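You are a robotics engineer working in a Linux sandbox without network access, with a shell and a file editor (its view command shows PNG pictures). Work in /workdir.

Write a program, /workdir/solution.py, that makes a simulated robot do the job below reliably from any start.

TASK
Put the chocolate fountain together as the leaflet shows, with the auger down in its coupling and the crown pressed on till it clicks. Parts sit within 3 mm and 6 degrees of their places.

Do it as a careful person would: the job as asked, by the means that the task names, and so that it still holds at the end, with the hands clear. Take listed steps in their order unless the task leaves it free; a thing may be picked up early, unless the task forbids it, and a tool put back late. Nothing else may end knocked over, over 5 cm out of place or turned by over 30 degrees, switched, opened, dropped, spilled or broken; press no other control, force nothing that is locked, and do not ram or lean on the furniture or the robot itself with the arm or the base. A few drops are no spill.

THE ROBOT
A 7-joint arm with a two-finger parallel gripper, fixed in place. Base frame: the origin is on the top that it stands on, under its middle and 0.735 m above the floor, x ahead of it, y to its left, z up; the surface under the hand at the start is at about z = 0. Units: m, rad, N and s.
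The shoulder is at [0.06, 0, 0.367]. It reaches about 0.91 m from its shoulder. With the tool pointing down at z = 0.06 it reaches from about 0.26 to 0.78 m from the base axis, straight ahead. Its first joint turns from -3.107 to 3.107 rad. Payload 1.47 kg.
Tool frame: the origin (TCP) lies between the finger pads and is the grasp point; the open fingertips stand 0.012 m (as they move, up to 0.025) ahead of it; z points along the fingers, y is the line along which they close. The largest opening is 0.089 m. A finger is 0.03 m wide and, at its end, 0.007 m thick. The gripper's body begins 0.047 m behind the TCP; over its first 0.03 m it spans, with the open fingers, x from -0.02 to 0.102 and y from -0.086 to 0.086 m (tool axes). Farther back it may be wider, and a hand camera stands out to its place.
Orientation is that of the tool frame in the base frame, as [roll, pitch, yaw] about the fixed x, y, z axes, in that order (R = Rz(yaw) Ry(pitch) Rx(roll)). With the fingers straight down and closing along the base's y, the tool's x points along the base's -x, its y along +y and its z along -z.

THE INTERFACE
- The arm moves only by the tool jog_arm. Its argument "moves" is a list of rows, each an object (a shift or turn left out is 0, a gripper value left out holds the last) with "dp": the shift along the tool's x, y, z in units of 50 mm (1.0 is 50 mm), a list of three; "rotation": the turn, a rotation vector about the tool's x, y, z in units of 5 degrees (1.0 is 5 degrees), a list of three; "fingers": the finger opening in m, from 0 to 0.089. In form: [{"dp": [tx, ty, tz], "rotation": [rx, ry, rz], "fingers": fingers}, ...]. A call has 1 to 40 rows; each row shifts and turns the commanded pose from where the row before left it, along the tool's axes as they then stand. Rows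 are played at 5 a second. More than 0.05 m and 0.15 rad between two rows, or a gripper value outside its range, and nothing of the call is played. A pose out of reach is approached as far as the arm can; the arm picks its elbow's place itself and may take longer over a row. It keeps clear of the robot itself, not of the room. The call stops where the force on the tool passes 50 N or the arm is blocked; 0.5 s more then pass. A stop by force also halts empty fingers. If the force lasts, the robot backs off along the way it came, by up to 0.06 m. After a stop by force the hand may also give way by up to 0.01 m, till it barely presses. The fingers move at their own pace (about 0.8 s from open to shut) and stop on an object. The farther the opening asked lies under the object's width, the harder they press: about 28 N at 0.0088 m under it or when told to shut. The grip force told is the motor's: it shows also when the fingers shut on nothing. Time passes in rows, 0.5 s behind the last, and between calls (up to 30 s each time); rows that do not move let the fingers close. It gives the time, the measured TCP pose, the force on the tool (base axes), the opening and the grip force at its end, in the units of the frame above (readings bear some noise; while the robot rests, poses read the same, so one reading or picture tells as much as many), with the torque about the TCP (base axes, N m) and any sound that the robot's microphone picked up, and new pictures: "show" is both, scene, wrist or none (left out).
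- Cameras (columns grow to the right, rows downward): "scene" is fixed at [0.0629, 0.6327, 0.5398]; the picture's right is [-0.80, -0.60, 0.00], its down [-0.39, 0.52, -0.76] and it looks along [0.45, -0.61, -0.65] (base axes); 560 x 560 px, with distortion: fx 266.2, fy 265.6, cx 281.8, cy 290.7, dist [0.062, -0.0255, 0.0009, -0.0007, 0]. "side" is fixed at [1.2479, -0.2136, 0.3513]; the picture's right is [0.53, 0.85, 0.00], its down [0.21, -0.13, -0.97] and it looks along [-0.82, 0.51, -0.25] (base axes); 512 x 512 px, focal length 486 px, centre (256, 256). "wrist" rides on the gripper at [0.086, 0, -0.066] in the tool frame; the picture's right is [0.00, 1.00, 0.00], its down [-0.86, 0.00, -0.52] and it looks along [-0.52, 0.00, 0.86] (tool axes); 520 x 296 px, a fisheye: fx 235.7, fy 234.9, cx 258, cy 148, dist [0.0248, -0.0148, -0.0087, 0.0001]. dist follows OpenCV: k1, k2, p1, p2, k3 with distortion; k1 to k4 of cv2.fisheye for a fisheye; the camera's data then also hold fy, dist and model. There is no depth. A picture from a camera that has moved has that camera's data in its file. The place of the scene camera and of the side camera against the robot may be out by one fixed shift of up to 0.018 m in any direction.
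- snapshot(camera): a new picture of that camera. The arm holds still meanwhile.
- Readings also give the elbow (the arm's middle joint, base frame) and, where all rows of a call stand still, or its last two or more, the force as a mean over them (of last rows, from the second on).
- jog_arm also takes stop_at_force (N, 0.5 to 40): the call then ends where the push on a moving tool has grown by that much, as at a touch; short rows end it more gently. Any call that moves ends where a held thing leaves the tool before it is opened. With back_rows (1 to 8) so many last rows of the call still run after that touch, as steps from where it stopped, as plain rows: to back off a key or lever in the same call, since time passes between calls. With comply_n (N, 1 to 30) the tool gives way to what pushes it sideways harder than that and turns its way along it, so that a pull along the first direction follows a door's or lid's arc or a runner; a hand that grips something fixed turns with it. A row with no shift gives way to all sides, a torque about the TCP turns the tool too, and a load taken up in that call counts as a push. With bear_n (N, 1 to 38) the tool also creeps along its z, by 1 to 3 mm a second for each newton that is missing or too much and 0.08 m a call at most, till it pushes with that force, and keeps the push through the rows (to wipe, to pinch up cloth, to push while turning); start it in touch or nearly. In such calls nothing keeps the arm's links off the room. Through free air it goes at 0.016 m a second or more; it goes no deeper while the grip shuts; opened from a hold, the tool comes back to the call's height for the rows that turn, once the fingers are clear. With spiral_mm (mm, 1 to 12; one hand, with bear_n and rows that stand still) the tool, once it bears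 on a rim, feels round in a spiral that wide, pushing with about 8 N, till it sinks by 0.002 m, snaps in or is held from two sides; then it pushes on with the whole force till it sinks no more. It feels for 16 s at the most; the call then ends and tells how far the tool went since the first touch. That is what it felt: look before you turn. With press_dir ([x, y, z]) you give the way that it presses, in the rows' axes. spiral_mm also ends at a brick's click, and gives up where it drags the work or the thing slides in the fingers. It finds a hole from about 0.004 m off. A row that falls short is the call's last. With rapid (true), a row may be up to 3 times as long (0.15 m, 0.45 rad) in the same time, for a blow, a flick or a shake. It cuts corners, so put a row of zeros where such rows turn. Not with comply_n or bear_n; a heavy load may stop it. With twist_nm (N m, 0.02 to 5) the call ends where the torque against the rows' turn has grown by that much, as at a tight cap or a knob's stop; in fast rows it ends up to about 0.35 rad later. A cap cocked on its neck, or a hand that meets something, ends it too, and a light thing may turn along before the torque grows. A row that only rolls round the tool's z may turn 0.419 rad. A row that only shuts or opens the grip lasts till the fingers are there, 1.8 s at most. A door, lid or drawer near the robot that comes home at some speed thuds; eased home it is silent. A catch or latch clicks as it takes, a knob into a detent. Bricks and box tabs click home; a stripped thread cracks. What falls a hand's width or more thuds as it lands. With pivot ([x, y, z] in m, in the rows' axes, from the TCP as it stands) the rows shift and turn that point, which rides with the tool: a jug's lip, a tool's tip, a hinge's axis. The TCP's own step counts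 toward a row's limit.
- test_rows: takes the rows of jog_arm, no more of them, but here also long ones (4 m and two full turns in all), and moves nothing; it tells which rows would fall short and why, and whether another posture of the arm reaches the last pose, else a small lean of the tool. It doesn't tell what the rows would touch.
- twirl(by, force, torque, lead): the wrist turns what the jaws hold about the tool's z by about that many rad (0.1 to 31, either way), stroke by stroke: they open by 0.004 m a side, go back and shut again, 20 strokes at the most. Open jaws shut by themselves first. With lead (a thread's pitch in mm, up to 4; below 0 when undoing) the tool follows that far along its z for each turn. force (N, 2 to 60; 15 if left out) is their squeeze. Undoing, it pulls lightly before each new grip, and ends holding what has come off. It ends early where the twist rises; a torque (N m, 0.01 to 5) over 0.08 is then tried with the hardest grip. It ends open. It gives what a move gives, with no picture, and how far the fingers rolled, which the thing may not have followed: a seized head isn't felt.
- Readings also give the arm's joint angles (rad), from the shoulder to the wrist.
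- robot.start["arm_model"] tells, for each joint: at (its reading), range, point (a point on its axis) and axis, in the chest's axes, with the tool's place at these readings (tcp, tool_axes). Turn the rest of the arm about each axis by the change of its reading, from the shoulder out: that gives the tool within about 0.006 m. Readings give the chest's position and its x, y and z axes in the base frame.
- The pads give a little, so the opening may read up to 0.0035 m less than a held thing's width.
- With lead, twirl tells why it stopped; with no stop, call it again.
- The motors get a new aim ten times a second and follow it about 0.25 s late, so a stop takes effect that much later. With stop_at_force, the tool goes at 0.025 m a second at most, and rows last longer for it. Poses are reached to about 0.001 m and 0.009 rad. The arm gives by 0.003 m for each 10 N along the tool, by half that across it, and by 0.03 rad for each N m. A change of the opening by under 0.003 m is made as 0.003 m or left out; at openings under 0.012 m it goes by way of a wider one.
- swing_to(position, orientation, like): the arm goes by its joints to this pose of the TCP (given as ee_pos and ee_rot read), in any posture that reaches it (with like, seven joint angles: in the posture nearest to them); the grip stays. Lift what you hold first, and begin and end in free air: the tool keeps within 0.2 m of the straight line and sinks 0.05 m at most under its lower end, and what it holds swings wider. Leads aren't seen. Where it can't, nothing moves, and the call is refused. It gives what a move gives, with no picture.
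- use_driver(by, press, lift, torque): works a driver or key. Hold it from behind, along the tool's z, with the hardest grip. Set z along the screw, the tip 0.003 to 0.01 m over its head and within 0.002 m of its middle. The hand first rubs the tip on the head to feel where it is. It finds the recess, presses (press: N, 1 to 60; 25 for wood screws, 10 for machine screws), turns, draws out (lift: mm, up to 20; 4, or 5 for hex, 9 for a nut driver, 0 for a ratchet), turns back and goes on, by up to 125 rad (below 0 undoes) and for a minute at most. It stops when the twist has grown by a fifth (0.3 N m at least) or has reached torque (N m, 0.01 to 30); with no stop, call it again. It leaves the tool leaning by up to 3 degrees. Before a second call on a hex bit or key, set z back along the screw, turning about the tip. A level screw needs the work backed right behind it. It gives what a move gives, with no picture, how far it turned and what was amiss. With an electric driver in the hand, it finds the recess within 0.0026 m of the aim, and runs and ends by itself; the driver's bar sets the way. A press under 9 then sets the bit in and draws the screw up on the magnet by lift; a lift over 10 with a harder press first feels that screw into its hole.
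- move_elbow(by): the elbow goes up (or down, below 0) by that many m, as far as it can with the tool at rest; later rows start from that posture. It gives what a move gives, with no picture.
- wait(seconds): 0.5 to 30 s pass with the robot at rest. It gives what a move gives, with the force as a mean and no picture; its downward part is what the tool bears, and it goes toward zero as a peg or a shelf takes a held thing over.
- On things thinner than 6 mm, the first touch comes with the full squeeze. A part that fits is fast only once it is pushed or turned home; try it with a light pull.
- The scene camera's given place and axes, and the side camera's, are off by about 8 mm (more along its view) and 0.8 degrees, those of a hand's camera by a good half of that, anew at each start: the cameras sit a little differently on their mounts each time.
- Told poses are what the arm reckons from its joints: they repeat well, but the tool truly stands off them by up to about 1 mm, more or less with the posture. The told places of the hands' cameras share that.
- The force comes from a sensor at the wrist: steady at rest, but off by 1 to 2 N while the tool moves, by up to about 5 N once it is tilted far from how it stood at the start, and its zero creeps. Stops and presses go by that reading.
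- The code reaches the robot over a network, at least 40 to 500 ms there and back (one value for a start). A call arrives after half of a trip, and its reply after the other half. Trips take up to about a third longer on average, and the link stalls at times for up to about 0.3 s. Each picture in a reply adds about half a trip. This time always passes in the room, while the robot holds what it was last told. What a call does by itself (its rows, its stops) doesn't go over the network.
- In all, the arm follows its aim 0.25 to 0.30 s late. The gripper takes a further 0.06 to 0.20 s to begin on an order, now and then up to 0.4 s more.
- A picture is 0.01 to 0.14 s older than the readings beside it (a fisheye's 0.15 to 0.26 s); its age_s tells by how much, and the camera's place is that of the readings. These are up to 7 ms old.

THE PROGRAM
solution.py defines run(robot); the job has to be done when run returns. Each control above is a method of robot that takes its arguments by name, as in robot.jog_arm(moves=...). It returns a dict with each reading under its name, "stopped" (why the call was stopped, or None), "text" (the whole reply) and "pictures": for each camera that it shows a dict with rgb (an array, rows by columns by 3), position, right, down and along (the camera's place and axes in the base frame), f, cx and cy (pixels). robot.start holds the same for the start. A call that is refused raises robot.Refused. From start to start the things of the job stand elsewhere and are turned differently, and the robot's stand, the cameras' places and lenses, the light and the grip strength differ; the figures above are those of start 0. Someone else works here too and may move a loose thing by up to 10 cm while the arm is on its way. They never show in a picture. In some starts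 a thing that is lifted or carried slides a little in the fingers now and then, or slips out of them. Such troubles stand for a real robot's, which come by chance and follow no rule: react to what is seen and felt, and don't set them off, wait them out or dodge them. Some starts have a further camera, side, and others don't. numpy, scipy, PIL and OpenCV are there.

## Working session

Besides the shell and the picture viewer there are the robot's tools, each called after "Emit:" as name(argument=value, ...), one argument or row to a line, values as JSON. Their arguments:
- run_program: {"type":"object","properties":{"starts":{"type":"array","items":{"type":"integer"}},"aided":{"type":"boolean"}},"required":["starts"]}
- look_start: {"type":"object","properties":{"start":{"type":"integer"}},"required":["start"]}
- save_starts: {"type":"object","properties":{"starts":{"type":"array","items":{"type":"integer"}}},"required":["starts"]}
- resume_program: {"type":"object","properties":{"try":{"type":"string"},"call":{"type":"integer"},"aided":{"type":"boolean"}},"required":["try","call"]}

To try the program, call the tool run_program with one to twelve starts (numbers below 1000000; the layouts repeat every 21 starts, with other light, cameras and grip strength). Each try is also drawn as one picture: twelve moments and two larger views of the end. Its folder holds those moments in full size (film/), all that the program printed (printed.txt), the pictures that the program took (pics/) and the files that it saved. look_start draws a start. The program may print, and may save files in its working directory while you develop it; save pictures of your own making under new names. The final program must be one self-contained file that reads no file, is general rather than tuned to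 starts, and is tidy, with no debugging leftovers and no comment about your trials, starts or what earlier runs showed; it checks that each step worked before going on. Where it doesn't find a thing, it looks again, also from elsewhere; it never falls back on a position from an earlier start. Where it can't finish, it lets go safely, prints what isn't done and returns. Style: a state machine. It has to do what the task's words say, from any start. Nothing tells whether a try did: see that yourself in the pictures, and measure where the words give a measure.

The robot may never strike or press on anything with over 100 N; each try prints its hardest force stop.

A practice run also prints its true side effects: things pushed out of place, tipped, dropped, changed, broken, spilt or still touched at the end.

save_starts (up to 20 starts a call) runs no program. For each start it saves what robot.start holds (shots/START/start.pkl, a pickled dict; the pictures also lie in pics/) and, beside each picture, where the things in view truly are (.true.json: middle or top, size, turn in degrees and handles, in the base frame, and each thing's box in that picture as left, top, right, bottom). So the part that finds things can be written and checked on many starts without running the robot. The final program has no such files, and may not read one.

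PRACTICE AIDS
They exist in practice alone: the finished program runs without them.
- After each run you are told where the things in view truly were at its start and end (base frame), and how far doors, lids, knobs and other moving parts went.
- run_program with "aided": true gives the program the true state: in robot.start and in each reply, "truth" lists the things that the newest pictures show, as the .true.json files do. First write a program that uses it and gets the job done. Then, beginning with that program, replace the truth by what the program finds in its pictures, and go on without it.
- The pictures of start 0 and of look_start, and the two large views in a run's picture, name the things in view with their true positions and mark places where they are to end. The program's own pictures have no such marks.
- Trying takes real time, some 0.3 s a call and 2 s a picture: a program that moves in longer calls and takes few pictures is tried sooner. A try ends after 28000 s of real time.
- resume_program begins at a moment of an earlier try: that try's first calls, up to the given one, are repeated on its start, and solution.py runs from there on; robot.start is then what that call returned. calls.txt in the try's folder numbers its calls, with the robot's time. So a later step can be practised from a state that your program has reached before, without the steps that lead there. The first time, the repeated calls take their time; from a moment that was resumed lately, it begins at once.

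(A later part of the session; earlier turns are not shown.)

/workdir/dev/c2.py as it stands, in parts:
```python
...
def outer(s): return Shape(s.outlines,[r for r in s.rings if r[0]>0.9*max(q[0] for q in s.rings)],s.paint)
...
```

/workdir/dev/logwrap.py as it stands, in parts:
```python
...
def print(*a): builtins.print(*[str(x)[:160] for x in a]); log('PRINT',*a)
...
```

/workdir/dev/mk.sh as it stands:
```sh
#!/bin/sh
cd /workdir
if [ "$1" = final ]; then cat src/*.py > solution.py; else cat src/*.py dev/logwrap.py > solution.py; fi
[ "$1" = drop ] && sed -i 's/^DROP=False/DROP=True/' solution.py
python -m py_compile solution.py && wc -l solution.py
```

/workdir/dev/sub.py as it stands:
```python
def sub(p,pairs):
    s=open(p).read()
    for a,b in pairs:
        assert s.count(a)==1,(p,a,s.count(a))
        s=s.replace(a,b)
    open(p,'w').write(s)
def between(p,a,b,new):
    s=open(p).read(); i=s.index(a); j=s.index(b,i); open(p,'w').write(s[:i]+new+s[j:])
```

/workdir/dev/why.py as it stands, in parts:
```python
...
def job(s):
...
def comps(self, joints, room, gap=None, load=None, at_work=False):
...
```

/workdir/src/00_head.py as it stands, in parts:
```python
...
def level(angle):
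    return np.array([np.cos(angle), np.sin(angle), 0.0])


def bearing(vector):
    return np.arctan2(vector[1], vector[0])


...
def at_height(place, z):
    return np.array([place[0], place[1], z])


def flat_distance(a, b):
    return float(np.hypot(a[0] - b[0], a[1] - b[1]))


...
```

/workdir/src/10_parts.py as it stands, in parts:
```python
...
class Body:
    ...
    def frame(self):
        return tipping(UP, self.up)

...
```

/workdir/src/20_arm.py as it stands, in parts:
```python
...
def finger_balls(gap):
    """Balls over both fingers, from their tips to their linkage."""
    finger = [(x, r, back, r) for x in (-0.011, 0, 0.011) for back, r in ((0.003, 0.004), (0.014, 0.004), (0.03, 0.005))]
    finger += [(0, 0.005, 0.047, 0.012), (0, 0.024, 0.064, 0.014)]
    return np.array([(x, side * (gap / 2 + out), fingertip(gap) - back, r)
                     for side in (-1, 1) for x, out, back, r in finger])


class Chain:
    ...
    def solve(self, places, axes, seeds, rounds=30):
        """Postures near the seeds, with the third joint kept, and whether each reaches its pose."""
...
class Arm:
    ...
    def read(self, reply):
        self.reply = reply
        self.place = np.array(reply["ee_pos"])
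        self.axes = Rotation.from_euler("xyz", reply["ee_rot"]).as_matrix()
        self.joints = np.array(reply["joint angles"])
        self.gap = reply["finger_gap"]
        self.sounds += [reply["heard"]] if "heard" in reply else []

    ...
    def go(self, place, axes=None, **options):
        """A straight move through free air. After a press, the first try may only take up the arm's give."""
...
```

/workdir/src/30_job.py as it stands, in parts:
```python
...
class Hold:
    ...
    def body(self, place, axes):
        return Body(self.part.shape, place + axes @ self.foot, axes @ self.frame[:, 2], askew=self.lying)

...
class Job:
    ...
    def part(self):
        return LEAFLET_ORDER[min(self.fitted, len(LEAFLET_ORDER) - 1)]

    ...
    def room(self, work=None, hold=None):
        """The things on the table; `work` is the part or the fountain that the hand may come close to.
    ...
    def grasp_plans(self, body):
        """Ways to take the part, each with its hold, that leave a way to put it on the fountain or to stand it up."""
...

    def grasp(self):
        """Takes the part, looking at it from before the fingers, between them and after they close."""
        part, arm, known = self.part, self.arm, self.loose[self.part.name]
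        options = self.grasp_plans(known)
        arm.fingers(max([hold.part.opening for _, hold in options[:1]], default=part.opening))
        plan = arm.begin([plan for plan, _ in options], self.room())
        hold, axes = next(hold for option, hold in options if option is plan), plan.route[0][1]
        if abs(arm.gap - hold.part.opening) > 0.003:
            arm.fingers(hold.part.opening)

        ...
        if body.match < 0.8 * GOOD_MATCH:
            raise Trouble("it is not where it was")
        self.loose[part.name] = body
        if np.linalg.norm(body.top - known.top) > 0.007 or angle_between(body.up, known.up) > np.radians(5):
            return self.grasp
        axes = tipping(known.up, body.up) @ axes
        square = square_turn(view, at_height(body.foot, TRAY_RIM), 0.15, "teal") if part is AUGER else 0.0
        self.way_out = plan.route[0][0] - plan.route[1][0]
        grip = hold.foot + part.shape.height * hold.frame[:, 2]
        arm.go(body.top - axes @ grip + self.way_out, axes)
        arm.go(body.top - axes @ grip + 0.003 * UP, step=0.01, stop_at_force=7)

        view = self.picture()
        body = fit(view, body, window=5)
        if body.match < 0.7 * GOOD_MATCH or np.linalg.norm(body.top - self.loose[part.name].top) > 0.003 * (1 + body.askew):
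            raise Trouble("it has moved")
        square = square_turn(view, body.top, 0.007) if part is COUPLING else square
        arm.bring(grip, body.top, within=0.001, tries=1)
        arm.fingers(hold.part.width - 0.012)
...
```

View /tmp/a.png

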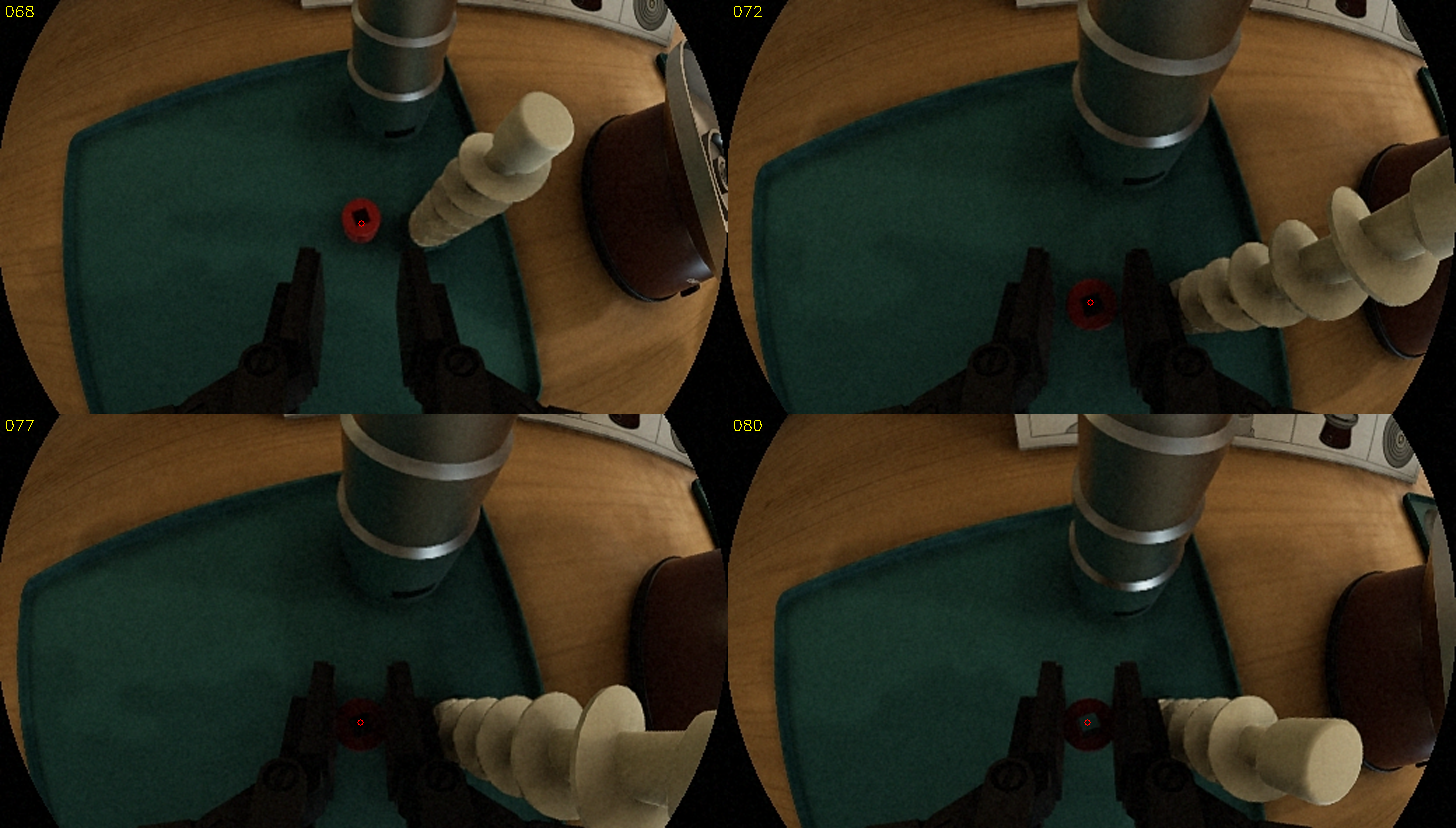

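```bash
cd /workdir; export OMP_NUM_THREADS=1; python dev/why.py 18:coupling:30:45:55:63:15:0:-15:-30 12:coupling:30:45:55:63:15:0:-15; cat > dev/g9.py <<'E'
__name__='x'
exec(open('dev/why.py').read())
for s in range(21):
    J=job(s); J.loose.pop('basin'); J.fitted=1; b=J.loose['drive coupling']
    o=J.grasp_plans(b); p,h=o[0]; pl,ax=p.route[1]
    q,_=J.arm.chain.solve(pl[None],ax[None],p.joints[None])
    print(s,'d %.0f'%(1000*flat_distance(b.foot,J.loose['auger'].foot)),'lean %.0f head %.0f cost %.2f'%(np.degrees(np.arcsin(ax[2,0])),np.degrees(bearing(ax[:,0])),p.cost),comps(J.arm,q[0],J.room(),gap=0.027,at_work=True),'auger in tool',1000*ax.T@(at_height(J.loose['auger'].foot,pl[2])-pl))
E
python dev/g9.py
```

```text
18:coupling:30:45:55:63:15:0:-15:-30 at [ 0.71 -0.23  0.  ] axis [ 0.49 -0.21  0.  ] yaw -180.0
   others {'drive coupling': [0.714, -0.235], 'auger': [0.681, -0.226], 'tower': [0.684, -0.306], 'lump sieve': [0.214, -0.169], 'large tier': [0.295, -0.287], 'medium tier': [0.145, -0.297], 'small tier': [0.32, -0.162], 'crown': [0.112, -0.167]}
  lean 30.0 onward 10 0:hand3 -28 s1.1 15:hand0 -26 s0.3 30:hand8 -39 s0.0 45:hand8 -41 s0.0 60:hand5 -41 s0.0 75:hand2 -41 s1.7 90:- 105:- 120:- 135:- 150:- 165:- 180:- 195:- 210:- 225:- 240:- 255:hand13 -4 s0.2 270:hand37 -12 s0.0 285:hand6 -19 s0.0 300:hand6 -26 s0.0 315:hand6 -26 s0.0 330:hand3 -29 s0.0 345:hand3 -36 s0.0
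  lean 45.0 onward 10 0:hand3 -13 s0.7 15:hand6 -17 s0.0 30:hand6 -31 s0.4 45:hand7 -49 s0.0 60:hand4 -46 s0.2 75:- 90:- 105:- 120:- 135:- 150:- 165:- 180:- 195:- 210:- 225:- 240:- 255:hand35 -0 s1.1 270:hand36 -3 s0.0 285:hand36 -11 s0.0 300:hand36 -17 s0.0 315:hand36 -16 s0.0 330:hand3 -14 s0.3 345:hand3 -16 s0.0
  lean 55.0 onward 10 0:hand2 -16 s0.0 15:hand25 -21 s0.0 30:hand6 -31 s0.8 45:hand6 -47 s0.0 60:hand3 -38 s0.6 75:- 90:- 105:- 120:- 135:- 150:- 165:- 180:- 195:- 210:- 225:- 240:- 255:- 270:hand35 -1 s0.0 285:hand36 -7 s0.0 300:hand36 -16 s0.0 315:hand36 -21 s0.0 330:hand8 -12 s0.9 345:hand8 -17 s0.5
  lean 63.0 onward 8 0:hand15 -36 s0.7 15:hand15 -30 s0.0 30:hand6 -28 s0.6 45:hand6 -48 s0.0 60:- 75:- 90:- 105:- 120:- 135:- 150:- 165:- 180:- 195:- 210:- 225:- 240:- 255:- 270:hand35 -1 s0.0 285:hand32 -5 s0.0 300:hand36 -13 s0.0 315:hand36 -20 s0.4 330:link0 -25 s1.3 345:-
  lean 15.0 onward 11 0:hand4 -30 s0.0 15:hand1 -31 s0.0 30:hand1 -31 s0.0 45:hand0 -35 s0.0 60:hand12 -34 s0.0 75:hand10 -34 s0.3 90:hand2 -21 s1.8 105:- 120:- 135:- 150:- 165:- 180:- 195:- 210:- 225:- 240:hand13 -33 s0.8 255:hand13 -32 s0.0 270:hand6 -28 s0.0 285:hand6 -35 s0.0 300:hand7 -31 s0.0 315:hand7 -31 s0.0 330:hand4 -30 s0.0 345:hand4 -31 s0.0
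  lean 0.0 onward 11 0:hand9 -14 s0.2 15:hand1 -11 s0.2 30:hand1 -18 s0.2 45:hand1 -25 s0.0 60:hand1 -31 s0.2 75:hand1 -31 s0.0 90:hand1 -31 s0.2 105:hand1 -25 s0.2 120:hand1 -18 s0.2 135:hand1 -11 s0.2 150:hand2 -8 s1.2 165:hand2 -8 s0.4 180:hand4 -8 s0.2 195:hand7 -11 s0.2 210:hand7 -18 s0.0 225:hand7 -25 s0.0 240:hand7 -31 s0.0 255:hand7 -31 s0.2 270:hand7 -31 s0.0 285:hand7 -25 s0.0 300:hand7 -18 s0.2 315:hand7 -11 s0.2 330:hand11 -14 s0.2 345:hand9 -12 s0.2
  lean -15.0 onward 11 0:- 15:- 30:- 45:- 60:hand0 -12 s0.8 75:hand0 -20 s0.0 90:hand0 -28 s0.0 105:hand0 -35 s0.0 120:hand1 -31 s0.0 135:hand1 -31 s0.0 150:hand4 -30 s0.8 165:hand4 -31 s0.0 180:hand4 -30 s0.0 195:hand7 -31 s1.3 210:hand7 -31 s0.0 225:hand6 -35 s0.0 240:hand6 -28 s0.0 255:hand14 -21 s0.4 270:hand8 -21 s1.8 285:- 300:- 315:- 330:- 345:-
  lean -30.0 onward 11 0:- 15:- 30:- 45:- 60:- 75:hand26 -3 s0.4 90:hand26 -12 s0.0 105:hand0 -19 s0.0 120:hand0 -26 s0.0 135:hand0 -26 s1.2 150:hand3 -29 s0.0 165:hand3 -36 s0.0 180:hand3 -28 s0.5 195:hand6 -26 s0.3 210:hand2 -39 s0.0 225:hand2 -41 s0.0 240:hand2 -41 s0.0 255:hand8 -41 s1.7 270:- 285:- 300:- 315:- 330:- 345:-
12:coupling:30:45:55:63:15:0:-15 at [ 0.7  -0.22  0.  ] axis [ 0.49 -0.21  0.  ] yaw -180.0
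   others {'drive coupling': [0.697, -0.22], 'auger': [0.66, -0.232], 'tower': [0.66, -0.312], 'lump sieve': [0.214, -0.169], 'large tier': [0.295, -0.287], 'medium tier': [0.145, -0.297], 'small tier': [0.32, -0.162], 'crown': [0.112, -0.167]}
  lean 30.0 onward 10 0:hand3 -26 s1.2 15:hand3 -35 s0.0 30:hand3 -30 s0.0 45:hand8 -35 s0.0 60:hand12 -34 s0.0 75:hand10 -35 s0.3 90:- 105:- 120:- 135:- 150:- 165:- 180:- 195:- 210:- 225:- 240:hand33 -2 s0.8 255:hand33 0 s0.0 270:hand35 4 s0.0 285:hand37 -2 s0.0 300:hand37 -12 s0.1 315:hand37 -20 s0.9 330:hand6 -28 s0.0 345:hand6 -31 s0.0
  lean 45.0 onward 10 0:hand3 -16 s0.0 15:hand3 -21 s0.9 30:hand7 -21 s0.6 45:hand8 -44 s0.0 60:hand8 -47 s0.0 75:- 90:- 105:- 120:- 135:- 150:- 165:- 180:- 195:- 210:- 225:- 240:- 255:hand33 1 s0.2 270:hand30 5 s0.0 285:hand35 5 s0.2 300:hand36 1 s0.0 315:hand37 -8 s0.9 330:hand37 -13 s0.0 345:hand6 -14 s1.3
  lean 55.0 onward 10 0:hand5 -31 s1.1 15:hand2 -32 s0.0 30:hand7 -18 s1.0 45:hand7 -43 s0.0 60:hand7 -41 s0.0 75:- 90:- 105:- 120:- 135:- 150:- 165:- 180:- 195:- 210:- 225:- 240:- 255:hand33 2 s0.9 270:hand33 5 s0.0 285:hand27 6 s0.0 300:hand35 4 s0.0 315:hand36 -4 s0.0 330:hand8 -25 s0.4 345:hand8 -32 s0.7
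  lean 63.0 onward 8 0:hand5 -44 s1.0 15:hand2 -45 s0.1 30:hand2 -24 s0.0 45:hand7 -40 s0.0 60:hand7 -42 s0.1 75:- 90:- 105:- 120:- 135:- 150:- 165:- 180:- 195:- 210:- 225:- 240:- 255:- 270:hand33 5 s0.0 285:hand34 6 s0.2 300:hand35 4 s0.0 315:hand8 -5 s0.6 330:hand8 -34 s1.3 345:-
  lean 15.0 onward 11 0:hand4 -25 s0.1 15:hand4 -28 s0.0 30:hand4 -26 s0.0 45:hand1 -28 s0.0 60:hand1 -31 s0.0 75:hand1 -31 s0.0 90:hand0 -27 s0.3 105:hand0 -19 s0.7 120:- 135:- 150:- 165:- 180:- 195:- 210:hand13 -2 s1.4 225:hand13 -1 s0.5 240:hand13 -12 s0.0 255:hand13 -13 s0.0 270:hand6 -8 s0.0 285:hand6 -16 s0.0 300:hand6 -24 s0.0 315:hand7 -31 s0.0 330:hand7 -31 s0.0 345:hand7 -31 s0.3
  lean 0.0 onward 11 0:hand11 -17 s0.0 15:hand11 -17 s0.0 30:hand9 -19 s0.0 45:hand9 -12 s0.0 60:hand1 -13 s0.0 75:hand1 -20 s0.0 90:hand1 -26 s0.0 105:hand1 -30 s0.0 120:hand1 -28 s0.0 135:hand1 -23 s0.0 150:hand1 -16 s0.0 165:hand1 -9 s0.5 180:hand4 -3 s0.0 195:hand4 -3 s0.0 210:hand4 -3 s0.2 225:hand13 -7 s0.0 240:hand13 -30 s0.0 255:hand13 -32 s0.0 270:hand7 -26 s0.0 285:hand7 -30 s0.0 300:hand7 -28 s0.0 315:hand7 -23 s0.0 330:hand7 -16 s0.0 345:hand7 -9 s0.0
  lean -15.0 onward 11 0:- 15:- 30:hand9 -9 s1.3 45:hand9 -10 s0.3 60:hand9 -7 s0.0 75:hand9 -2 s0.0 90:hand0 -8 s0.0 105:hand0 -16 s0.0 120:hand0 -24 s0.0 135:hand1 -31 s0.0 150:hand1 -31 s0.7 165:hand1 -31 s0.0 180:hand4 -25 s0.1 195:hand4 -28 s0.0 210:hand4 -26 s0.0 225:hand7 -28 s0.0 240:hand7 -31 s0.0 255:hand13 -32 s0.0 270:hand6 -27 s0.1 285:hand6 -19 s0.7 300:- 315:- 330:- 345:-
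0 d 103 lean 15 head 150 cost 1.32 (np.float64(0.037387553155961484), 'hand', 7) auger in tool [53.71 86.2  14.39]
1 d 118 lean 30 head 80 cost 1.91 (np.float64(0.02900965421093066), 'hand', 24) auger in tool [-35.26 110.06 -20.36]
2 d 90 lean 15 head 140 cost 1.63 (np.float64(0.037473393341352565), 'hand', 13) auger in tool [54.09 69.59 14.49]
3 d 103 lean 30 head 150 cost 2.39 (np.float64(0.01636730320078862), 'hand', 12) auger in tool [-42.66  89.53 -24.63]
4 d 86 lean 15 head 150 cost 1.35 (np.float64(0.036640520732460255), 'hand', 6) auger in tool [36.3  76.98  9.73]
5 d 124 lean 30 head -20 cost 0.52 (np.float64(0.0629063879557373), 'floor', 0) auger in tool [67.45 97.89 38.94]
6 d 85 lean 30 head -80 cost 0.51 (np.float64(0.028915311596122248), 'hand', 13) auger in tool [63.14 46.04 36.45]
7 d 110 lean 30 head 160 cost 1.10 (np.float64(0.04639635522176341), 'hand', 6) auger in tool [-11.2  108.59  -6.46]
8 d 64 lean 30 head 130 cost 1.79 (np.float64(0.023446616929266903), 'hand', 37) auger in tool [20.25 59.87 11.69]
9 d 58 lean 30 head -30 cost 0.82 (np.float64(0.02010401662054262), 'hand', 33) auger in tool [24.44 51.73 14.11]
10 d 108 lean 30 head 170 cost 1.42 (np.float64(0.029979687577053812), 'hand', 12) auger in tool [  5.73 107.81   3.31]
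11 d 129 lean 30 head 130 cost 1.47 (np.float64(0.029113594639881883), 'hand', 8) auger in tool [-70.9   98.18 -40.93]
12 d 39 lean 30 head -90 cost 2.28 (np.float64(0.0037396123776469456), 'hand', 35) auger in tool [11.97 37.    6.91]
13 d 101 lean 30 head -70 cost 0.51 (np.float64(0.055344601872939485), 'hand', 13) auger in tool [51.94 82.89 29.99]
14 d 139 lean 30 head 0 cost 0.53 (np.float64(0.06290638795573689), 'floor', 0) auger in tool [ 12.83 138.     7.41]
15 d 64 lean 30 head -60 cost 0.62 (np.float64(0.024450885007759923), 'hand', 13) auger in tool [32.95 53.25 19.02]
16 d 97 lean 30 head 120 cost 1.12 (np.float64(0.042350503096273896), 'hand', 8) auger in tool [16.78 95.59  9.69]
17 d 98 lean 30 head 170 cost 1.10 (np.float64(0.03085077084372128), 'hand', 12) auger in tool [15.46 96.68  8.93]
18 d 34 lean 45 head -100 cost 6.10 (np.float64(-0.00043753705476867136), 'hand', 35) auger in tool [ 2.78 34.06  2.78]
19 d 111 lean 30 head 130 cost 1.12 (np.float64(0.03808625467186709), 'hand', 7) auger in tool [-28.56 105.26 -16.49]
20 d 69 lean 30 head 130 cost 1.57 (np.float64(0.02549737397778841), 'hand', 37) auger in tool [18.9  66.39 10.91]
```

```bash
cd /workdir; python - <<'E'
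exec(open('/workdir/dev/sub.py').read())
sub('/workdir/src/30_job.py',[('''        grip = hold.foot + part.shape.height * hold.frame[:, 2]
        arm.go(body.top''','''        grip = hold.foot + part.shape.height * hold.frame[:, 2]
        grip = grip - self.sidestep(body.top - axes @ grip, axes)
        arm.go(body.top'''),
('''    def grasp(self):
''','''    def sidestep(self, place, axes):
        """A small shift of the open fingers, in tool axes, away from a neighbour that one of them would brush."""
        balls, shifts = finger_balls(self.arm.gap), np.outer([0, -0.0022, 0.0022], level(np.pi / 2))
        gaps = self.room().gaps(place + (balls[:, :3] + shifts[:, None]) @ axes.T, with_work=False) - balls[:, 3]
        return shifts[np.argmax(np.minimum(gaps.min(1), 0.005))]

    def grasp(self):
''')])
E
dev/mk.sh
```

```text
1877 solution.py
```

Emit:
run_program(
  starts=[87,123,138,124,125,126,127,128,129,130,131,132],
  aided=true,
)

```text
start 87: the program ran to its end; ended at 488 s after 346 calls; force stops 0; side effects: none; picture: runs/034_start87/film.png
truly, at the start (base frame, m): chocolate fountain base middle [0.438, -0.071, 0.05], turned -45.0 degrees; fountain basin middle [0.244, 0.19, 0.023], turned -45.0 degrees; drive coupling middle [0.245, 0.013, 0.017], turned 14.0 degrees; auger middle [0.334, 0.065, 0.071], turned -45.0 degrees; fountain tower middle [0.39, 0.122, 0.084], turned -45.0 degrees; lump sieve middle [0.605, -0.295, 0.017], turned -45.0 degrees; large tier middle [0.631, -0.154, 0.019], turned -45.0 degrees; medium tier middle [0.744, -0.253, 0.019], turned -45.0 degrees; small tier middle [0.525, -0.225, 0.019], turned -45.0 degrees; fountain crown middle [0.675, -0.368, 0.019], turned -45.0 degrees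; chocolate fountain leaflet middle [0.647, 0.105, 0.133], turned -46.0 degrees; basin tray middle [0.267, 0.139, 0.008], turned -45.0 degrees; tier tray middle [0.648, -0.243, 0.006], turned -45.0 degrees; kitchen tap lever middle [0.779, 0.316, 0.247], turned to -0.0 degrees (shut 0.0, open 40.0)
truly, at the end (base frame, m): chocolate fountain base middle [0.438, -0.071, 0.05], turned -45.0 degrees; fountain basin middle [0.438, -0.071, 0.094], turned -135.0 degrees; drive coupling middle [0.438, -0.071, 0.1], turned -45.0 degrees; auger middle [0.438, -0.071, 0.168], turned -43.0 degrees; fountain tower middle [0.438, -0.071, 0.159], turned -58.0 degrees; lump sieve middle [0.438, -0.071, 0.092], turned 16.0 degrees; large tier middle [0.438, -0.071, 0.128], turned -35.0 degrees; medium tier middle [0.438, -0.071, 0.164], turned -40.0 degrees; small tier middle [0.438, -0.071, 0.2], turned -4.0 degrees; fountain crown middle [0.438, -0.071, 0.244], turned -26.0 degrees; chocolate fountain leaflet middle [0.647, 0.105, 0.133], turned -46.0 degrees; basin tray middle [0.267, 0.139, 0.008], turned -45.0 degrees; tier tray middle [0.648, -0.243, 0.006], turned -45.0 degrees
truly, parts that move: kitchen tap lever turns from 0 (shut) to 40 (open) degrees: -0 at the start, -0 to -0 on the way, -0 at the end; kitchen tap spout turns from 0 (shut) to 60 (open) degrees: 0 at the start, 0 to 0 on the way, 0 at the end
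The fountain is together and its crown has clicked.

start 123: the program ran to its end; ended at 540 s after 333 calls; force stops 0; side effects: none; picture: runs/034_start123/film.png
truly, at the start (base frame, m): chocolate fountain base middle [0.49, -0.21, 0.05], turned -180.0 degrees; fountain basin middle [0.834, -0.244, 0.023], turned -177.0 degrees; drive coupling middle [0.714, -0.235, 0.017], turned -82.0 degrees; auger middle [0.681, -0.226, 0.071], turned -177.0 degrees; fountain tower middle [0.684, -0.306, 0.084], turned -177.0 degrees; lump sieve middle [0.214, -0.169, 0.017], turned 180.0 degrees; large tier middle [0.295, -0.287, 0.019], turned 180.0 degrees; medium tier middle [0.145, -0.297, 0.019], turned -180.0 degrees; small tier middle [0.32, -0.162, 0.019], turned -180.0 degrees; fountain crown middle [0.112, -0.167, 0.019], turned -180.0 degrees
truly, at the end (base frame, m): chocolate fountain base middle [0.49, -0.21, 0.05], turned -180.0 degrees; fountain basin middle [0.49, -0.21, 0.094], turned 63.0 degrees; drive coupling middle [0.49, -0.21, 0.1], turned -89.0 degrees; auger middle [0.49, -0.21, 0.168], turned 179.0 degrees; fountain tower middle [0.491, -0.21, 0.159], turned 173.0 degrees; lump sieve middle [0.491, -0.21, 0.092], turned -20.0 degrees; large tier middle [0.491, -0.21, 0.128], turned -180.0 degrees; medium tier middle [0.491, -0.209, 0.164], turned -109.0 degrees; small tier middle [0.491, -0.21, 0.2], turned 161.0 degrees; fountain crown middle [0.491, -0.21, 0.244], turned 122.0 degrees; chocolate fountain leaflet middle [0.513, -0.493, 0.133], turned 175.0 degrees; tier tray middle [0.22, -0.237, 0.006], turned 180.0 degrees
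truly, parts that move: kitchen tap lever turns from 0 (shut) to 40 (open) degrees: -0 at the start, -0 to -0 on the way, -0 at the end; kitchen tap spout turns from 0 (shut) to 60 (open) degrees: 0 at the start, 0 to 0 on the way, 0 at the end
The fountain is together and its crown has clicked.

start 138: the program ran to its end; ended at 980 s after 498 calls; force stops 0; side effects: none; picture: runs/034_start138/film.png
truly, at the start (base frame, m): chocolate fountain base middle [0.49, -0.21, 0.05], turned -180.0 degrees; fountain basin middle [0.812, -0.257, 0.023], turned 180.0 degrees; drive coupling middle [0.697, -0.22, 0.017], turned -138.0 degrees; auger middle [0.66, -0.232, 0.071], turned 180.0 degrees; fountain tower middle [0.66, -0.312, 0.084], turned 180.0 degrees; lump sieve middle [0.214, -0.169, 0.017], turned 180.0 degrees; large tier middle [0.295, -0.287, 0.019], turned 180.0 degrees; medium tier middle [0.145, -0.297, 0.019], turned -180.0 degrees; small tier middle [0.32, -0.162, 0.019], turned -180.0 degrees; fountain crown middle [0.112, -0.167, 0.019], turned -180.0 degrees; tier tray middle [0.22, -0.237, 0.006], turned -180.0 degrees; chocolate fountain leaflet middle [0.468, -0.485, 0.133], turned -178.0 degrees
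truly, at the end (base frame, m): chocolate fountain base middle [0.49, -0.21, 0.05], turned 180.0 degrees; fountain basin middle [0.49, -0.21, 0.094], turned 69.0 degrees; drive coupling middle [0.49, -0.21, 0.1], turned -179.0 degrees; auger middle [0.491, -0.21, 0.168], turned -179.0 degrees; fountain tower middle [0.491, -0.21, 0.159], turned 155.0 degrees; lump sieve middle [0.491, -0.209, 0.092], turned -19.0 degrees; large tier middle [0.491, -0.21, 0.127], turned -175.0 degrees; medium tier middle [0.491, -0.21, 0.163], turned 35.0 degrees; small tier middle [0.491, -0.21, 0.2], turned -154.0 degrees; fountain crown middle [0.491, -0.21, 0.244], turned 135.0 degrees; chocolate fountain leaflet middle [0.468, -0.485, 0.133], turned -178.0 degrees; tier tray middle [0.22, -0.237, 0.006], turned 180.0 degrees
truly, parts that move: kitchen tap lever turns from 0 (shut) to 40 (open) degrees: -0 at the start, -0 to -0 on the way, -0 at the end; kitchen tap spout turns from 0 (shut) to 60 (open) degrees: 0 at the start, 0 to 0 on the way, 0 at the end
lift, tower: a move was stopped: stopped in row 3: the held thing left the tool; the commanded pose is now the measured one
seat, tower: it does not go down to its seat
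grasp, large tier: it has moved
carry, medium tier: a swing was stopped: the held thing left the tool; the commanded pose is now the measured one
carry, medium tier: a swing was stopped: the held thing left the tool; the commanded pose is now the measured one
The fountain is together and its crown has clicked.

start 124: the program ran to its end; ended at 516 s after 327 calls; force stops 0; side effects: none; picture: runs/034_start124/film.png
truly, at the start (base frame, m): chocolate fountain base middle [0.509, -0.141, 0.05], turned -45.0 degrees; fountain basin middle [0.315, 0.119, 0.023], turned -45.0 degrees; drive coupling middle [0.301, -0.047, 0.017], turned 171.0 degrees; auger middle [0.404, -0.006, 0.071], turned -45.0 degrees; fountain tower middle [0.461, 0.051, 0.084], turned -45.0 degrees; lump sieve middle [0.669, -0.367, 0.017], turned -46.0 degrees; large tier middle [0.697, -0.227, 0.019], turned -46.0 degrees; medium tier middle [0.809, -0.328, 0.019], turned -46.0 degrees; small tier middle [0.59, -0.296, 0.019], turned -46.0 degrees; fountain crown middle [0.738, -0.442, 0.019], turned -46.0 degrees; chocolate fountain leaflet middle [0.691, 0.077, 0.133], turned -42.0 degrees; basin tray middle [0.337, 0.069, 0.008], turned -45.0 degrees
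truly, at the end (base frame, m): chocolate fountain base middle [0.509, -0.141, 0.05], turned -45.0 degrees; fountain basin middle [0.509, -0.142, 0.094], turned -120.0 degrees; drive coupling middle [0.509, -0.141, 0.1], turned 137.0 degrees; auger middle [0.509, -0.141, 0.168], turned -41.0 degrees; fountain tower middle [0.509, -0.143, 0.159], turned -71.0 degrees; lump sieve middle [0.509, -0.142, 0.092], turned 14.0 degrees; large tier middle [0.509, -0.143, 0.128], turned -46.0 degrees; medium tier middle [0.509, -0.143, 0.164], turned -15.0 degrees; small tier middle [0.509, -0.143, 0.2], turned -1.0 degrees; fountain crown middle [0.509, -0.143, 0.244], turned -1.0 degrees; chocolate fountain leaflet middle [0.691, 0.077, 0.133], turned -42.0 degrees; tier tray middle [0.714, -0.316, 0.006], turned -46.0 degrees; basin tray middle [0.337, 0.069, 0.008], turned -45.0 degrees
truly, parts that move: kitchen tap lever turns from 0 (shut) to 40 (open) degrees: -0 at the start, -0 to -0 on the way, -0 at the end; kitchen tap spout turns from 0 (shut) to 60 (open) degrees: 0 at the start, 0 to 0 on the way, 0 at the end
The fountain is together and its crown has clicked.

start 125: the program ran to its end; ended at 457 s after 332 calls; force stops 0; side effects: none; picture: runs/034_start125/film.png
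truly, at the start (base frame, m): chocolate fountain base middle [0.46, 0.26, 0.05], turned 0.0 degrees; fountain basin middle [0.138, 0.307, 0.023], turned 0.0 degrees; drive coupling middle [0.252, 0.224, 0.017], turned 117.0 degrees; auger middle [0.29, 0.282, 0.071], turned 0.0 degrees; fountain tower middle [0.29, 0.362, 0.084], turned 0.0 degrees; lump sieve middle [0.736, 0.219, 0.017], turned 0.0 degrees; large tier middle [0.655, 0.337, 0.019], turned 0.0 degrees; medium tier middle [0.805, 0.347, 0.019], turned 0.0 degrees; small tier middle [0.63, 0.212, 0.019], turned 0.0 degrees; fountain crown middle [0.838, 0.217, 0.019], turned 0.0 degrees
truly, at the end (base frame, m): chocolate fountain base middle [0.46, 0.26, 0.05], turned 0.0 degrees; fountain basin middle [0.46, 0.26, 0.094], turned -64.0 degrees; drive coupling middle [0.46, 0.26, 0.1], turned 92.0 degrees; auger middle [0.46, 0.26, 0.168], turned 2.0 degrees; fountain tower middle [0.46, 0.26, 0.159], turned -55.0 degrees; lump sieve middle [0.459, 0.26, 0.092], turned 71.0 degrees; large tier middle [0.46, 0.26, 0.127], turned 8.0 degrees; medium tier middle [0.46, 0.26, 0.164], turned 25.0 degrees; small tier middle [0.46, 0.26, 0.2], turned 49.0 degrees; fountain crown middle [0.46, 0.26, 0.244], turned 134.0 degrees; chocolate fountain leaflet middle [0.411, 0.531, 0.133], turned -1.0 degrees; tier tray middle [0.73, 0.287, 0.006], turned 0.0 degrees; basin tray middle [0.19, 0.287, 0.008], turned 0.0 degrees
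The fountain is together and its crown has clicked.

start 126: the program ran to its end; ended at 511 s after 319 calls; force stops 0; side effects: none; picture: runs/034_start126/film.png
truly, at the start (base frame, m): chocolate fountain base middle [0.46, 0.26, 0.05], turned 0.0 degrees; fountain basin middle [0.138, 0.307, 0.023], turned 0.0 degrees; drive coupling middle [0.296, 0.179, 0.017], turned -6.0 degrees; auger middle [0.29, 0.282, 0.071], turned 0.0 degrees; fountain tower middle [0.29, 0.362, 0.084], turned 0.0 degrees; lump sieve middle [0.736, 0.219, 0.017], turned 0.0 degrees; large tier middle [0.655, 0.337, 0.019], turned 0.0 degrees; medium tier middle [0.805, 0.347, 0.019], turned 0.0 degrees; small tier middle [0.63, 0.212, 0.019], turned 0.0 degrees; fountain crown middle [0.838, 0.217, 0.019], turned 0.0 degrees
truly, at the end (base frame, m): chocolate fountain base middle [0.46, 0.26, 0.05], turned 0.0 degrees; fountain basin middle [0.461, 0.26, 0.094], turned -65.0 degrees; drive coupling middle [0.46, 0.26, 0.1], turned 0.0 degrees; auger middle [0.46, 0.26, 0.168], turned 0.0 degrees; fountain tower middle [0.461, 0.26, 0.159], turned 0.0 degrees; lump sieve middle [0.461, 0.259, 0.092], turned 70.0 degrees; large tier middle [0.462, 0.259, 0.128], turned 10.0 degrees; medium tier middle [0.462, 0.26, 0.164], turned 27.0 degrees; small tier middle [0.461, 0.26, 0.2], turned 50.0 degrees; fountain crown middle [0.461, 0.26, 0.244], turned 127.0 degrees; chocolate fountain leaflet middle [0.46, 0.542, 0.133], turned -4.0 degrees; tier tray middle [0.73, 0.287, 0.006], turned 0.0 degrees; basin tray middle [0.19, 0.287, 0.008], turned 0.0 degrees
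truly, parts that move: kitchen tap lever turns from 0 (shut) to 40 (open) degrees: -0 at the start, -0 to -0 on the way, -0 at the end
The fountain is together and its crown has clicked.

start 127: the program ran to its end; ended at 535 s after 325 calls; force stops 0; side effects: none; picture: runs/034_start127/film.png
truly, at the start (base frame, m): chocolate fountain base middle [0.26, -0.41, 0.05], turned -90.0 degrees; fountain basin middle [0.301, -0.069, 0.023], turned -90.0 degrees; drive coupling middle [0.175, -0.16, 0.017], turned -90.0 degrees; auger middle [0.276, -0.221, 0.071], turned -90.0 degrees; fountain tower middle [0.356, -0.221, 0.084], turned -90.0 degrees; lump sieve middle [0.217, -0.686, 0.017], turned -90.0 degrees; large tier middle [0.334, -0.604, 0.019], turned -90.0 degrees; medium tier middle [0.345, -0.754, 0.019], turned -90.0 degrees; small tier middle [0.209, -0.58, 0.019], turned -90.0 degrees; fountain crown middle [0.216, -0.788, 0.019], turned -90.0 degrees; chocolate fountain leaflet middle [0.536, -0.452, 0.133], turned -89.0 degrees; basin tray middle [0.281, -0.121, 0.008], turned -90.0 degrees; kitchen tap lever middle [0.775, -0.377, 0.247], turned to -0.0 degrees (shut 0.0, open 40.0)
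truly, at the end (base frame, m): chocolate fountain base middle [0.26, -0.41, 0.05], turned -90.0 degrees; fountain basin middle [0.26, -0.41, 0.094], turned -110.0 degrees; drive coupling middle [0.26, -0.41, 0.1], turned -180.0 degrees; auger middle [0.26, -0.41, 0.168], turned -89.0 degrees; fountain tower middle [0.26, -0.41, 0.159], turned -132.0 degrees; lump sieve middle [0.26, -0.41, 0.092], turned -31.0 degrees; large tier middle [0.26, -0.411, 0.128], turned -85.0 degrees; medium tier middle [0.26, -0.411, 0.164], turned -65.0 degrees; small tier middle [0.26, -0.41, 0.199], turned -42.0 degrees; fountain crown middle [0.26, -0.41, 0.244], turned -59.0 degrees; chocolate fountain leaflet middle [0.536, -0.452, 0.133], turned -89.0 degrees; tier tray middle [0.285, -0.679, 0.006], turned -90.0 degrees; basin tray middle [0.281, -0.121, 0.008], turned -90.0 degrees
truly, parts that move: kitchen tap lever turns from 0 (shut) to 40 (open) degrees: -0 at the start, -0 to -0 on the way, -0 at the end
The fountain is together and its crown has clicked.

start 128: the program ran to its end; ended at 485 s after 328 calls; force stops 0; side effects: none; picture: runs/034_start128/film.png
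truly, at the start (base frame, m): chocolate fountain base middle [0.41, 0.26, 0.05], turned 0.0 degrees; fountain basin middle [0.088, 0.307, 0.023], turned 0.0 degrees; drive coupling middle [0.239, 0.192, 0.017], turned -72.0 degrees; auger middle [0.24, 0.282, 0.071], turned 0.0 degrees; fountain tower middle [0.24, 0.362, 0.084], turned 0.0 degrees; lump sieve middle [0.677, 0.214, 0.017], turned 0.0 degrees; large tier middle [0.596, 0.332, 0.019], turned 0.0 degrees; medium tier middle [0.746, 0.342, 0.019], turned 0.0 degrees; small tier middle [0.571, 0.207, 0.019], turned 0.0 degrees; fountain crown middle [0.779, 0.212, 0.019], turned 0.0 degrees; tier tray middle [0.671, 0.282, 0.006], turned 0.0 degrees; chocolate fountain leaflet middle [0.438, 0.539, 0.133], turned -3.0 degrees; basin tray middle [0.14, 0.287, 0.008], turned 0.0 degrees
truly, at the end (base frame, m): chocolate fountain base middle [0.41, 0.26, 0.05], turned 0.0 degrees; fountain basin middle [0.41, 0.259, 0.094], turned -100.0 degrees; drive coupling middle [0.41, 0.26, 0.1], turned -89.0 degrees; auger middle [0.41, 0.26, 0.168], turned 4.0 degrees; fountain tower middle [0.41, 0.26, 0.159], turned -6.0 degrees; lump sieve middle [0.41, 0.259, 0.092], turned 57.0 degrees; large tier middle [0.411, 0.26, 0.128], turned 15.0 degrees; medium tier middle [0.411, 0.26, 0.164], turned 4.0 degrees; small tier middle [0.41, 0.26, 0.199], turned 54.0 degrees; fountain crown middle [0.41, 0.26, 0.244], turned 19.0 degrees; chocolate fountain leaflet middle [0.438, 0.539, 0.133], turned -3.0 degrees; tier tray middle [0.671, 0.282, 0.006], turned 0.0 degrees; basin tray middle [0.14, 0.287, 0.008], turned 0.0 degrees
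truly, parts that move: kitchen tap lever turns from 0 (shut) to 40 (open) degrees: -0 at the start, -0 to -0 on the way, -0 at the end
The fountain is together and its crown has clicked.

start 129: the program ran to its end; ended at 760 s after 217 calls; force stops 0; side effects: none; picture: runs/034_start129/film.png
truly, at the start (base frame, m): chocolate fountain base middle [0.438, -0.071, 0.05], turned -45.0 degrees; fountain basin middle [0.244, 0.19, 0.023], turned -45.0 degrees; drive coupling middle [0.245, 0.013, 0.017], turned 14.0 degrees; auger middle [0.334, 0.065, 0.071], turned -45.0 degrees; fountain tower middle [0.39, 0.122, 0.084], turned -45.0 degrees; lump sieve middle [0.605, -0.295, 0.017], turned -45.0 degrees; large tier middle [0.631, -0.154, 0.019], turned -45.0 degrees; medium tier middle [0.744, -0.253, 0.019], turned -45.0 degrees; small tier middle [0.525, -0.225, 0.019], turned -45.0 degrees; fountain crown middle [0.675, -0.368, 0.019], turned -45.0 degrees; basin tray middle [0.267, 0.139, 0.008], turned -45.0 degrees; chocolate fountain leaflet middle [0.647, 0.105, 0.133], turned -46.0 degrees
truly, at the end (base frame, m): chocolate fountain base middle [0.438, -0.071, 0.05], turned -45.0 degrees; fountain basin middle [0.42, 0.11, 0.031], turned -154.0 degrees; drive coupling middle [0.245, 0.013, 0.017], turned 14.0 degrees; auger middle [0.334, 0.065, 0.071], turned -45.0 degrees; fountain tower middle [0.233, 0.294, 0.03], turned 156.0 degrees; lump sieve middle [0.605, -0.295, 0.017], turned -45.0 degrees; large tier middle [0.631, -0.154, 0.019], turned -45.0 degrees; medium tier middle [0.744, -0.253, 0.019], turned -45.0 degrees; small tier middle [0.525, -0.225, 0.019], turned -45.0 degrees; fountain crown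 middle [0.675, -0.368, 0.019], turned -45.0 degrees; chocolate fountain leaflet middle [0.65, 0.107, 0.133], turned -47.0 degrees; basin tray middle [0.266, 0.139, 0.008], turned -45.0 degrees; tier tray middle [0.648, -0.243, 0.006], turned -45.0 degrees; kitchen tap lever middle [0.779, 0.316, 0.247], turned to -0.0 degrees (shut 0.0, open 40.0)
truly, parts that move: kitchen tap spout turns from 0 (shut) to 60 (open) degrees: 0 at the start, 0 to 0 on the way, 0 at the end; kitchen tap lever turns from 0 (shut) to 40 (open) degrees: -0 at the start, -0 to -0 on the way, -0 at the end
carry, basin: a swing was stopped: the held thing left the tool; the commanded pose is now the measured one
grasp, basin: the arm has no posture for it
grasp, basin: the arm has no posture for it
grasp, basin: the arm has no posture for it
grasp, basin: the arm has no posture for it
grasp, basin: the arm has no posture for it
grasp, basin: the arm has no posture for it
grasp, basin: the arm has no posture for it
grasp, basin: the arm has no posture for it
Not done: the basin is not fitted, the drive coupling is not fitted, the auger is not fitted, the tower is not fitted, the lump sieve is not fitted, the large tier is not

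start 130: the program ran to its end; ended at 542 s after 345 calls; force stops 0; side effects: none; picture: runs/034_start130/film.png
truly, at the start (base frame, m): chocolate fountain base middle [0.46, 0.26, 0.05], turned 0.0 degrees; fountain basin middle [0.138, 0.307, 0.023], turned 0.0 degrees; drive coupling middle [0.285, 0.196, 0.017], turned -95.0 degrees; auger middle [0.29, 0.282, 0.071], turned 0.0 degrees; fountain tower middle [0.29, 0.362, 0.084], turned 0.0 degrees; lump sieve middle [0.736, 0.219, 0.017], turned 0.0 degrees; large tier middle [0.655, 0.337, 0.019], turned 0.0 degrees; medium tier middle [0.805, 0.347, 0.019], turned 0.0 degrees; small tier middle [0.63, 0.212, 0.019], turned 0.0 degrees; fountain crown middle [0.838, 0.217, 0.019], turned 0.0 degrees; basin tray middle [0.19, 0.287, 0.008], turned 0.0 degrees; tier tray middle [0.73, 0.287, 0.006], turned 0.0 degrees; chocolate fountain leaflet middle [0.449, 0.543, 0.133], turned -5.0 degrees
truly, at the end (base frame, m): chocolate fountain base middle [0.461, 0.316, 0.05], turned 11.0 degrees; fountain basin middle [0.461, 0.315, 0.094], turned -80.0 degrees; drive coupling middle [0.461, 0.315, 0.1], turned -168.0 degrees; auger middle [0.461, 0.315, 0.168], turned 12.0 degrees; fountain tower middle [0.461, 0.316, 0.159], turned -18.0 degrees; lump sieve middle [0.461, 0.315, 0.092], turned 73.0 degrees; large tier middle [0.461, 0.316, 0.127], turned 12.0 degrees; medium tier middle [0.461, 0.317, 0.164], turned 55.0 degrees; small tier middle [0.461, 0.316, 0.199], turned 42.0 degrees; fountain crown middle [0.461, 0.316, 0.244], turned 150.0 degrees; chocolate fountain leaflet middle [0.449, 0.543, 0.133], turned -5.0 degrees; tier tray middle [0.73, 0.287, 0.006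], turned 0.0 degrees; basin tray middle [0.19, 0.287, 0.008], turned 0.0 degrees
truly, parts that move: kitchen tap lever turns from 0 (shut) to 40 (open) degrees: -0 at the start, -0 to -0 on the way, -0 at the end
The fountain is together and its crown has clicked.

start 131: the program ran to its end; ended at 742 s after 494 calls; force stops 0; side effects: none; picture: runs/034_start131/film.png
truly, at the start (base frame, m): chocolate fountain base middle [0.495, 0.127, 0.05], turned -135.0 degrees; fountain basin middle [0.757, 0.342, 0.023], turned -131.0 degrees; drive coupling middle [0.6, 0.362, 0.017], turned 117.0 degrees; auger middle [0.638, 0.244, 0.071], turned -131.0 degrees; fountain tower middle [0.698, 0.192, 0.084], turned -131.0 degrees; lump sieve middle [0.269, -0.025, 0.017], turned -138.0 degrees; large tier middle [0.408, -0.059, 0.019], turned -138.0 degrees; medium tier middle [0.303, -0.167, 0.019], turned -138.0 degrees; small tier middle [0.344, 0.051, 0.019], turned -138.0 degrees; fountain crown middle [0.192, -0.091, 0.019], turned -138.0 degrees; chocolate fountain leaflet middle [0.692, -0.069, 0.133], turned -133.0 degrees; tier tray middle [0.319, -0.072, 0.006], turned -138.0 degrees
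truly, at the end (base frame, m): chocolate fountain base middle [0.495, 0.127, 0.05], turned -135.0 degrees; fountain basin middle [0.495, 0.127, 0.094], turned 138.0 degrees; drive coupling middle [0.495, 0.127, 0.1], turned 133.0 degrees; auger middle [0.495, 0.127, 0.168], turned -136.0 degrees; fountain tower middle [0.496, 0.126, 0.159], turned -133.0 degrees; lump sieve middle [0.495, 0.127, 0.092], turned 76.0 degrees; large tier middle [0.496, 0.126, 0.128], turned -179.0 degrees; medium tier middle [0.496, 0.127, 0.163], turned 45.0 degrees; small tier middle [0.496, 0.127, 0.199], turned -42.0 degrees; fountain crown middle [0.496, 0.126, 0.244], turned 13.0 degrees; chocolate fountain leaflet middle [0.692, -0.069, 0.133], turned -133.0 degrees; tier tray middle [0.319, -0.072, 0.006], turned -138.0 degrees; basin tray middle [0.708, 0.316, 0.008], turned -131.0 degrees
truly, parts that move: kitchen tap spout turns from 0 (shut) to 60 (open) degrees: 0 at the start, 0 to 0 on the way, 0 at the end; kitchen tap lever turns from 0 (shut) to 40 (open) degrees: -0 at the start, -0 to -0 on the way, -0 at the end
carry, medium tier: a swing was stopped: the held thing left the tool; the commanded pose is now the measured one
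lift, medium tier: a move was stopped: stopped in row 3: the held thing left the tool; the commanded pose is now the measured one
grasp, small tier: it has moved
lift, crown: a move was stopped: stopped in row 3: the held thing left the tool; the commanded pose is now the measured one
The fountain is together and its crown has clicked.

start 132: the program ran to its end; ended at 546 s after 363 calls; force stops 0; side effects: none; picture: runs/034_start132/film.png
truly, at the start (base frame, m): chocolate fountain base middle [0.49, -0.21, 0.05], turned -180.0 degrees; fountain basin middle [0.812, -0.257, 0.023], turned 180.0 degrees; drive coupling middle [0.693, -0.154, 0.017], turned 8.0 degrees; auger middle [0.66, -0.232, 0.071], turned 180.0 degrees; fountain tower middle [0.66, -0.312, 0.084], turned 180.0 degrees; lump sieve middle [0.214, -0.169, 0.017], turned 180.0 degrees; large tier middle [0.295, -0.287, 0.019], turned 180.0 degrees; medium tier middle [0.145, -0.297, 0.019], turned -180.0 degrees; small tier middle [0.32, -0.162, 0.019], turned -180.0 degrees; fountain crown middle [0.112, -0.167, 0.019], turned -180.0 degrees
truly, at the end (base frame, m): chocolate fountain base middle [0.49, -0.21, 0.05], turned -180.0 degrees; fountain basin middle [0.49, -0.21, 0.094], turned 75.0 degrees; drive coupling middle [0.49, -0.21, 0.1], turned 0.0 degrees; auger middle [0.491, -0.211, 0.168], turned -179.0 degrees; fountain tower middle [0.491, -0.211, 0.159], turned 178.0 degrees; lump sieve middle [0.49, -0.211, 0.092], turned -17.0 degrees; large tier middle [0.491, -0.211, 0.127], turned 177.0 degrees; medium tier middle [0.49, -0.211, 0.164], turned 161.0 degrees; small tier middle [0.491, -0.211, 0.2], turned -147.0 degrees; fountain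 crown middle [0.491, -0.211, 0.244], turned 135.0 degrees; chocolate fountain leaflet middle [0.455, -0.494, 0.133], turned -178.0 degrees; tier tray middle [0.22, -0.237, 0.006], turned -180.0 degrees
truly, parts that move: kitchen tap lever turns from 0 (shut) to 40 (open) degrees: -0 at the start, -0 to -0 on the way, -0 at the end; kitchen tap spout turns from 0 (shut) to 60 (open) degrees: 0 at the start, 0 to 0 on the way, 0 at the end
lift, medium tier: a move was stopped: stopped in row 3: the held thing left the tool; the commanded pose is now the measured one
The fountain is together and its crown has clicked.
```

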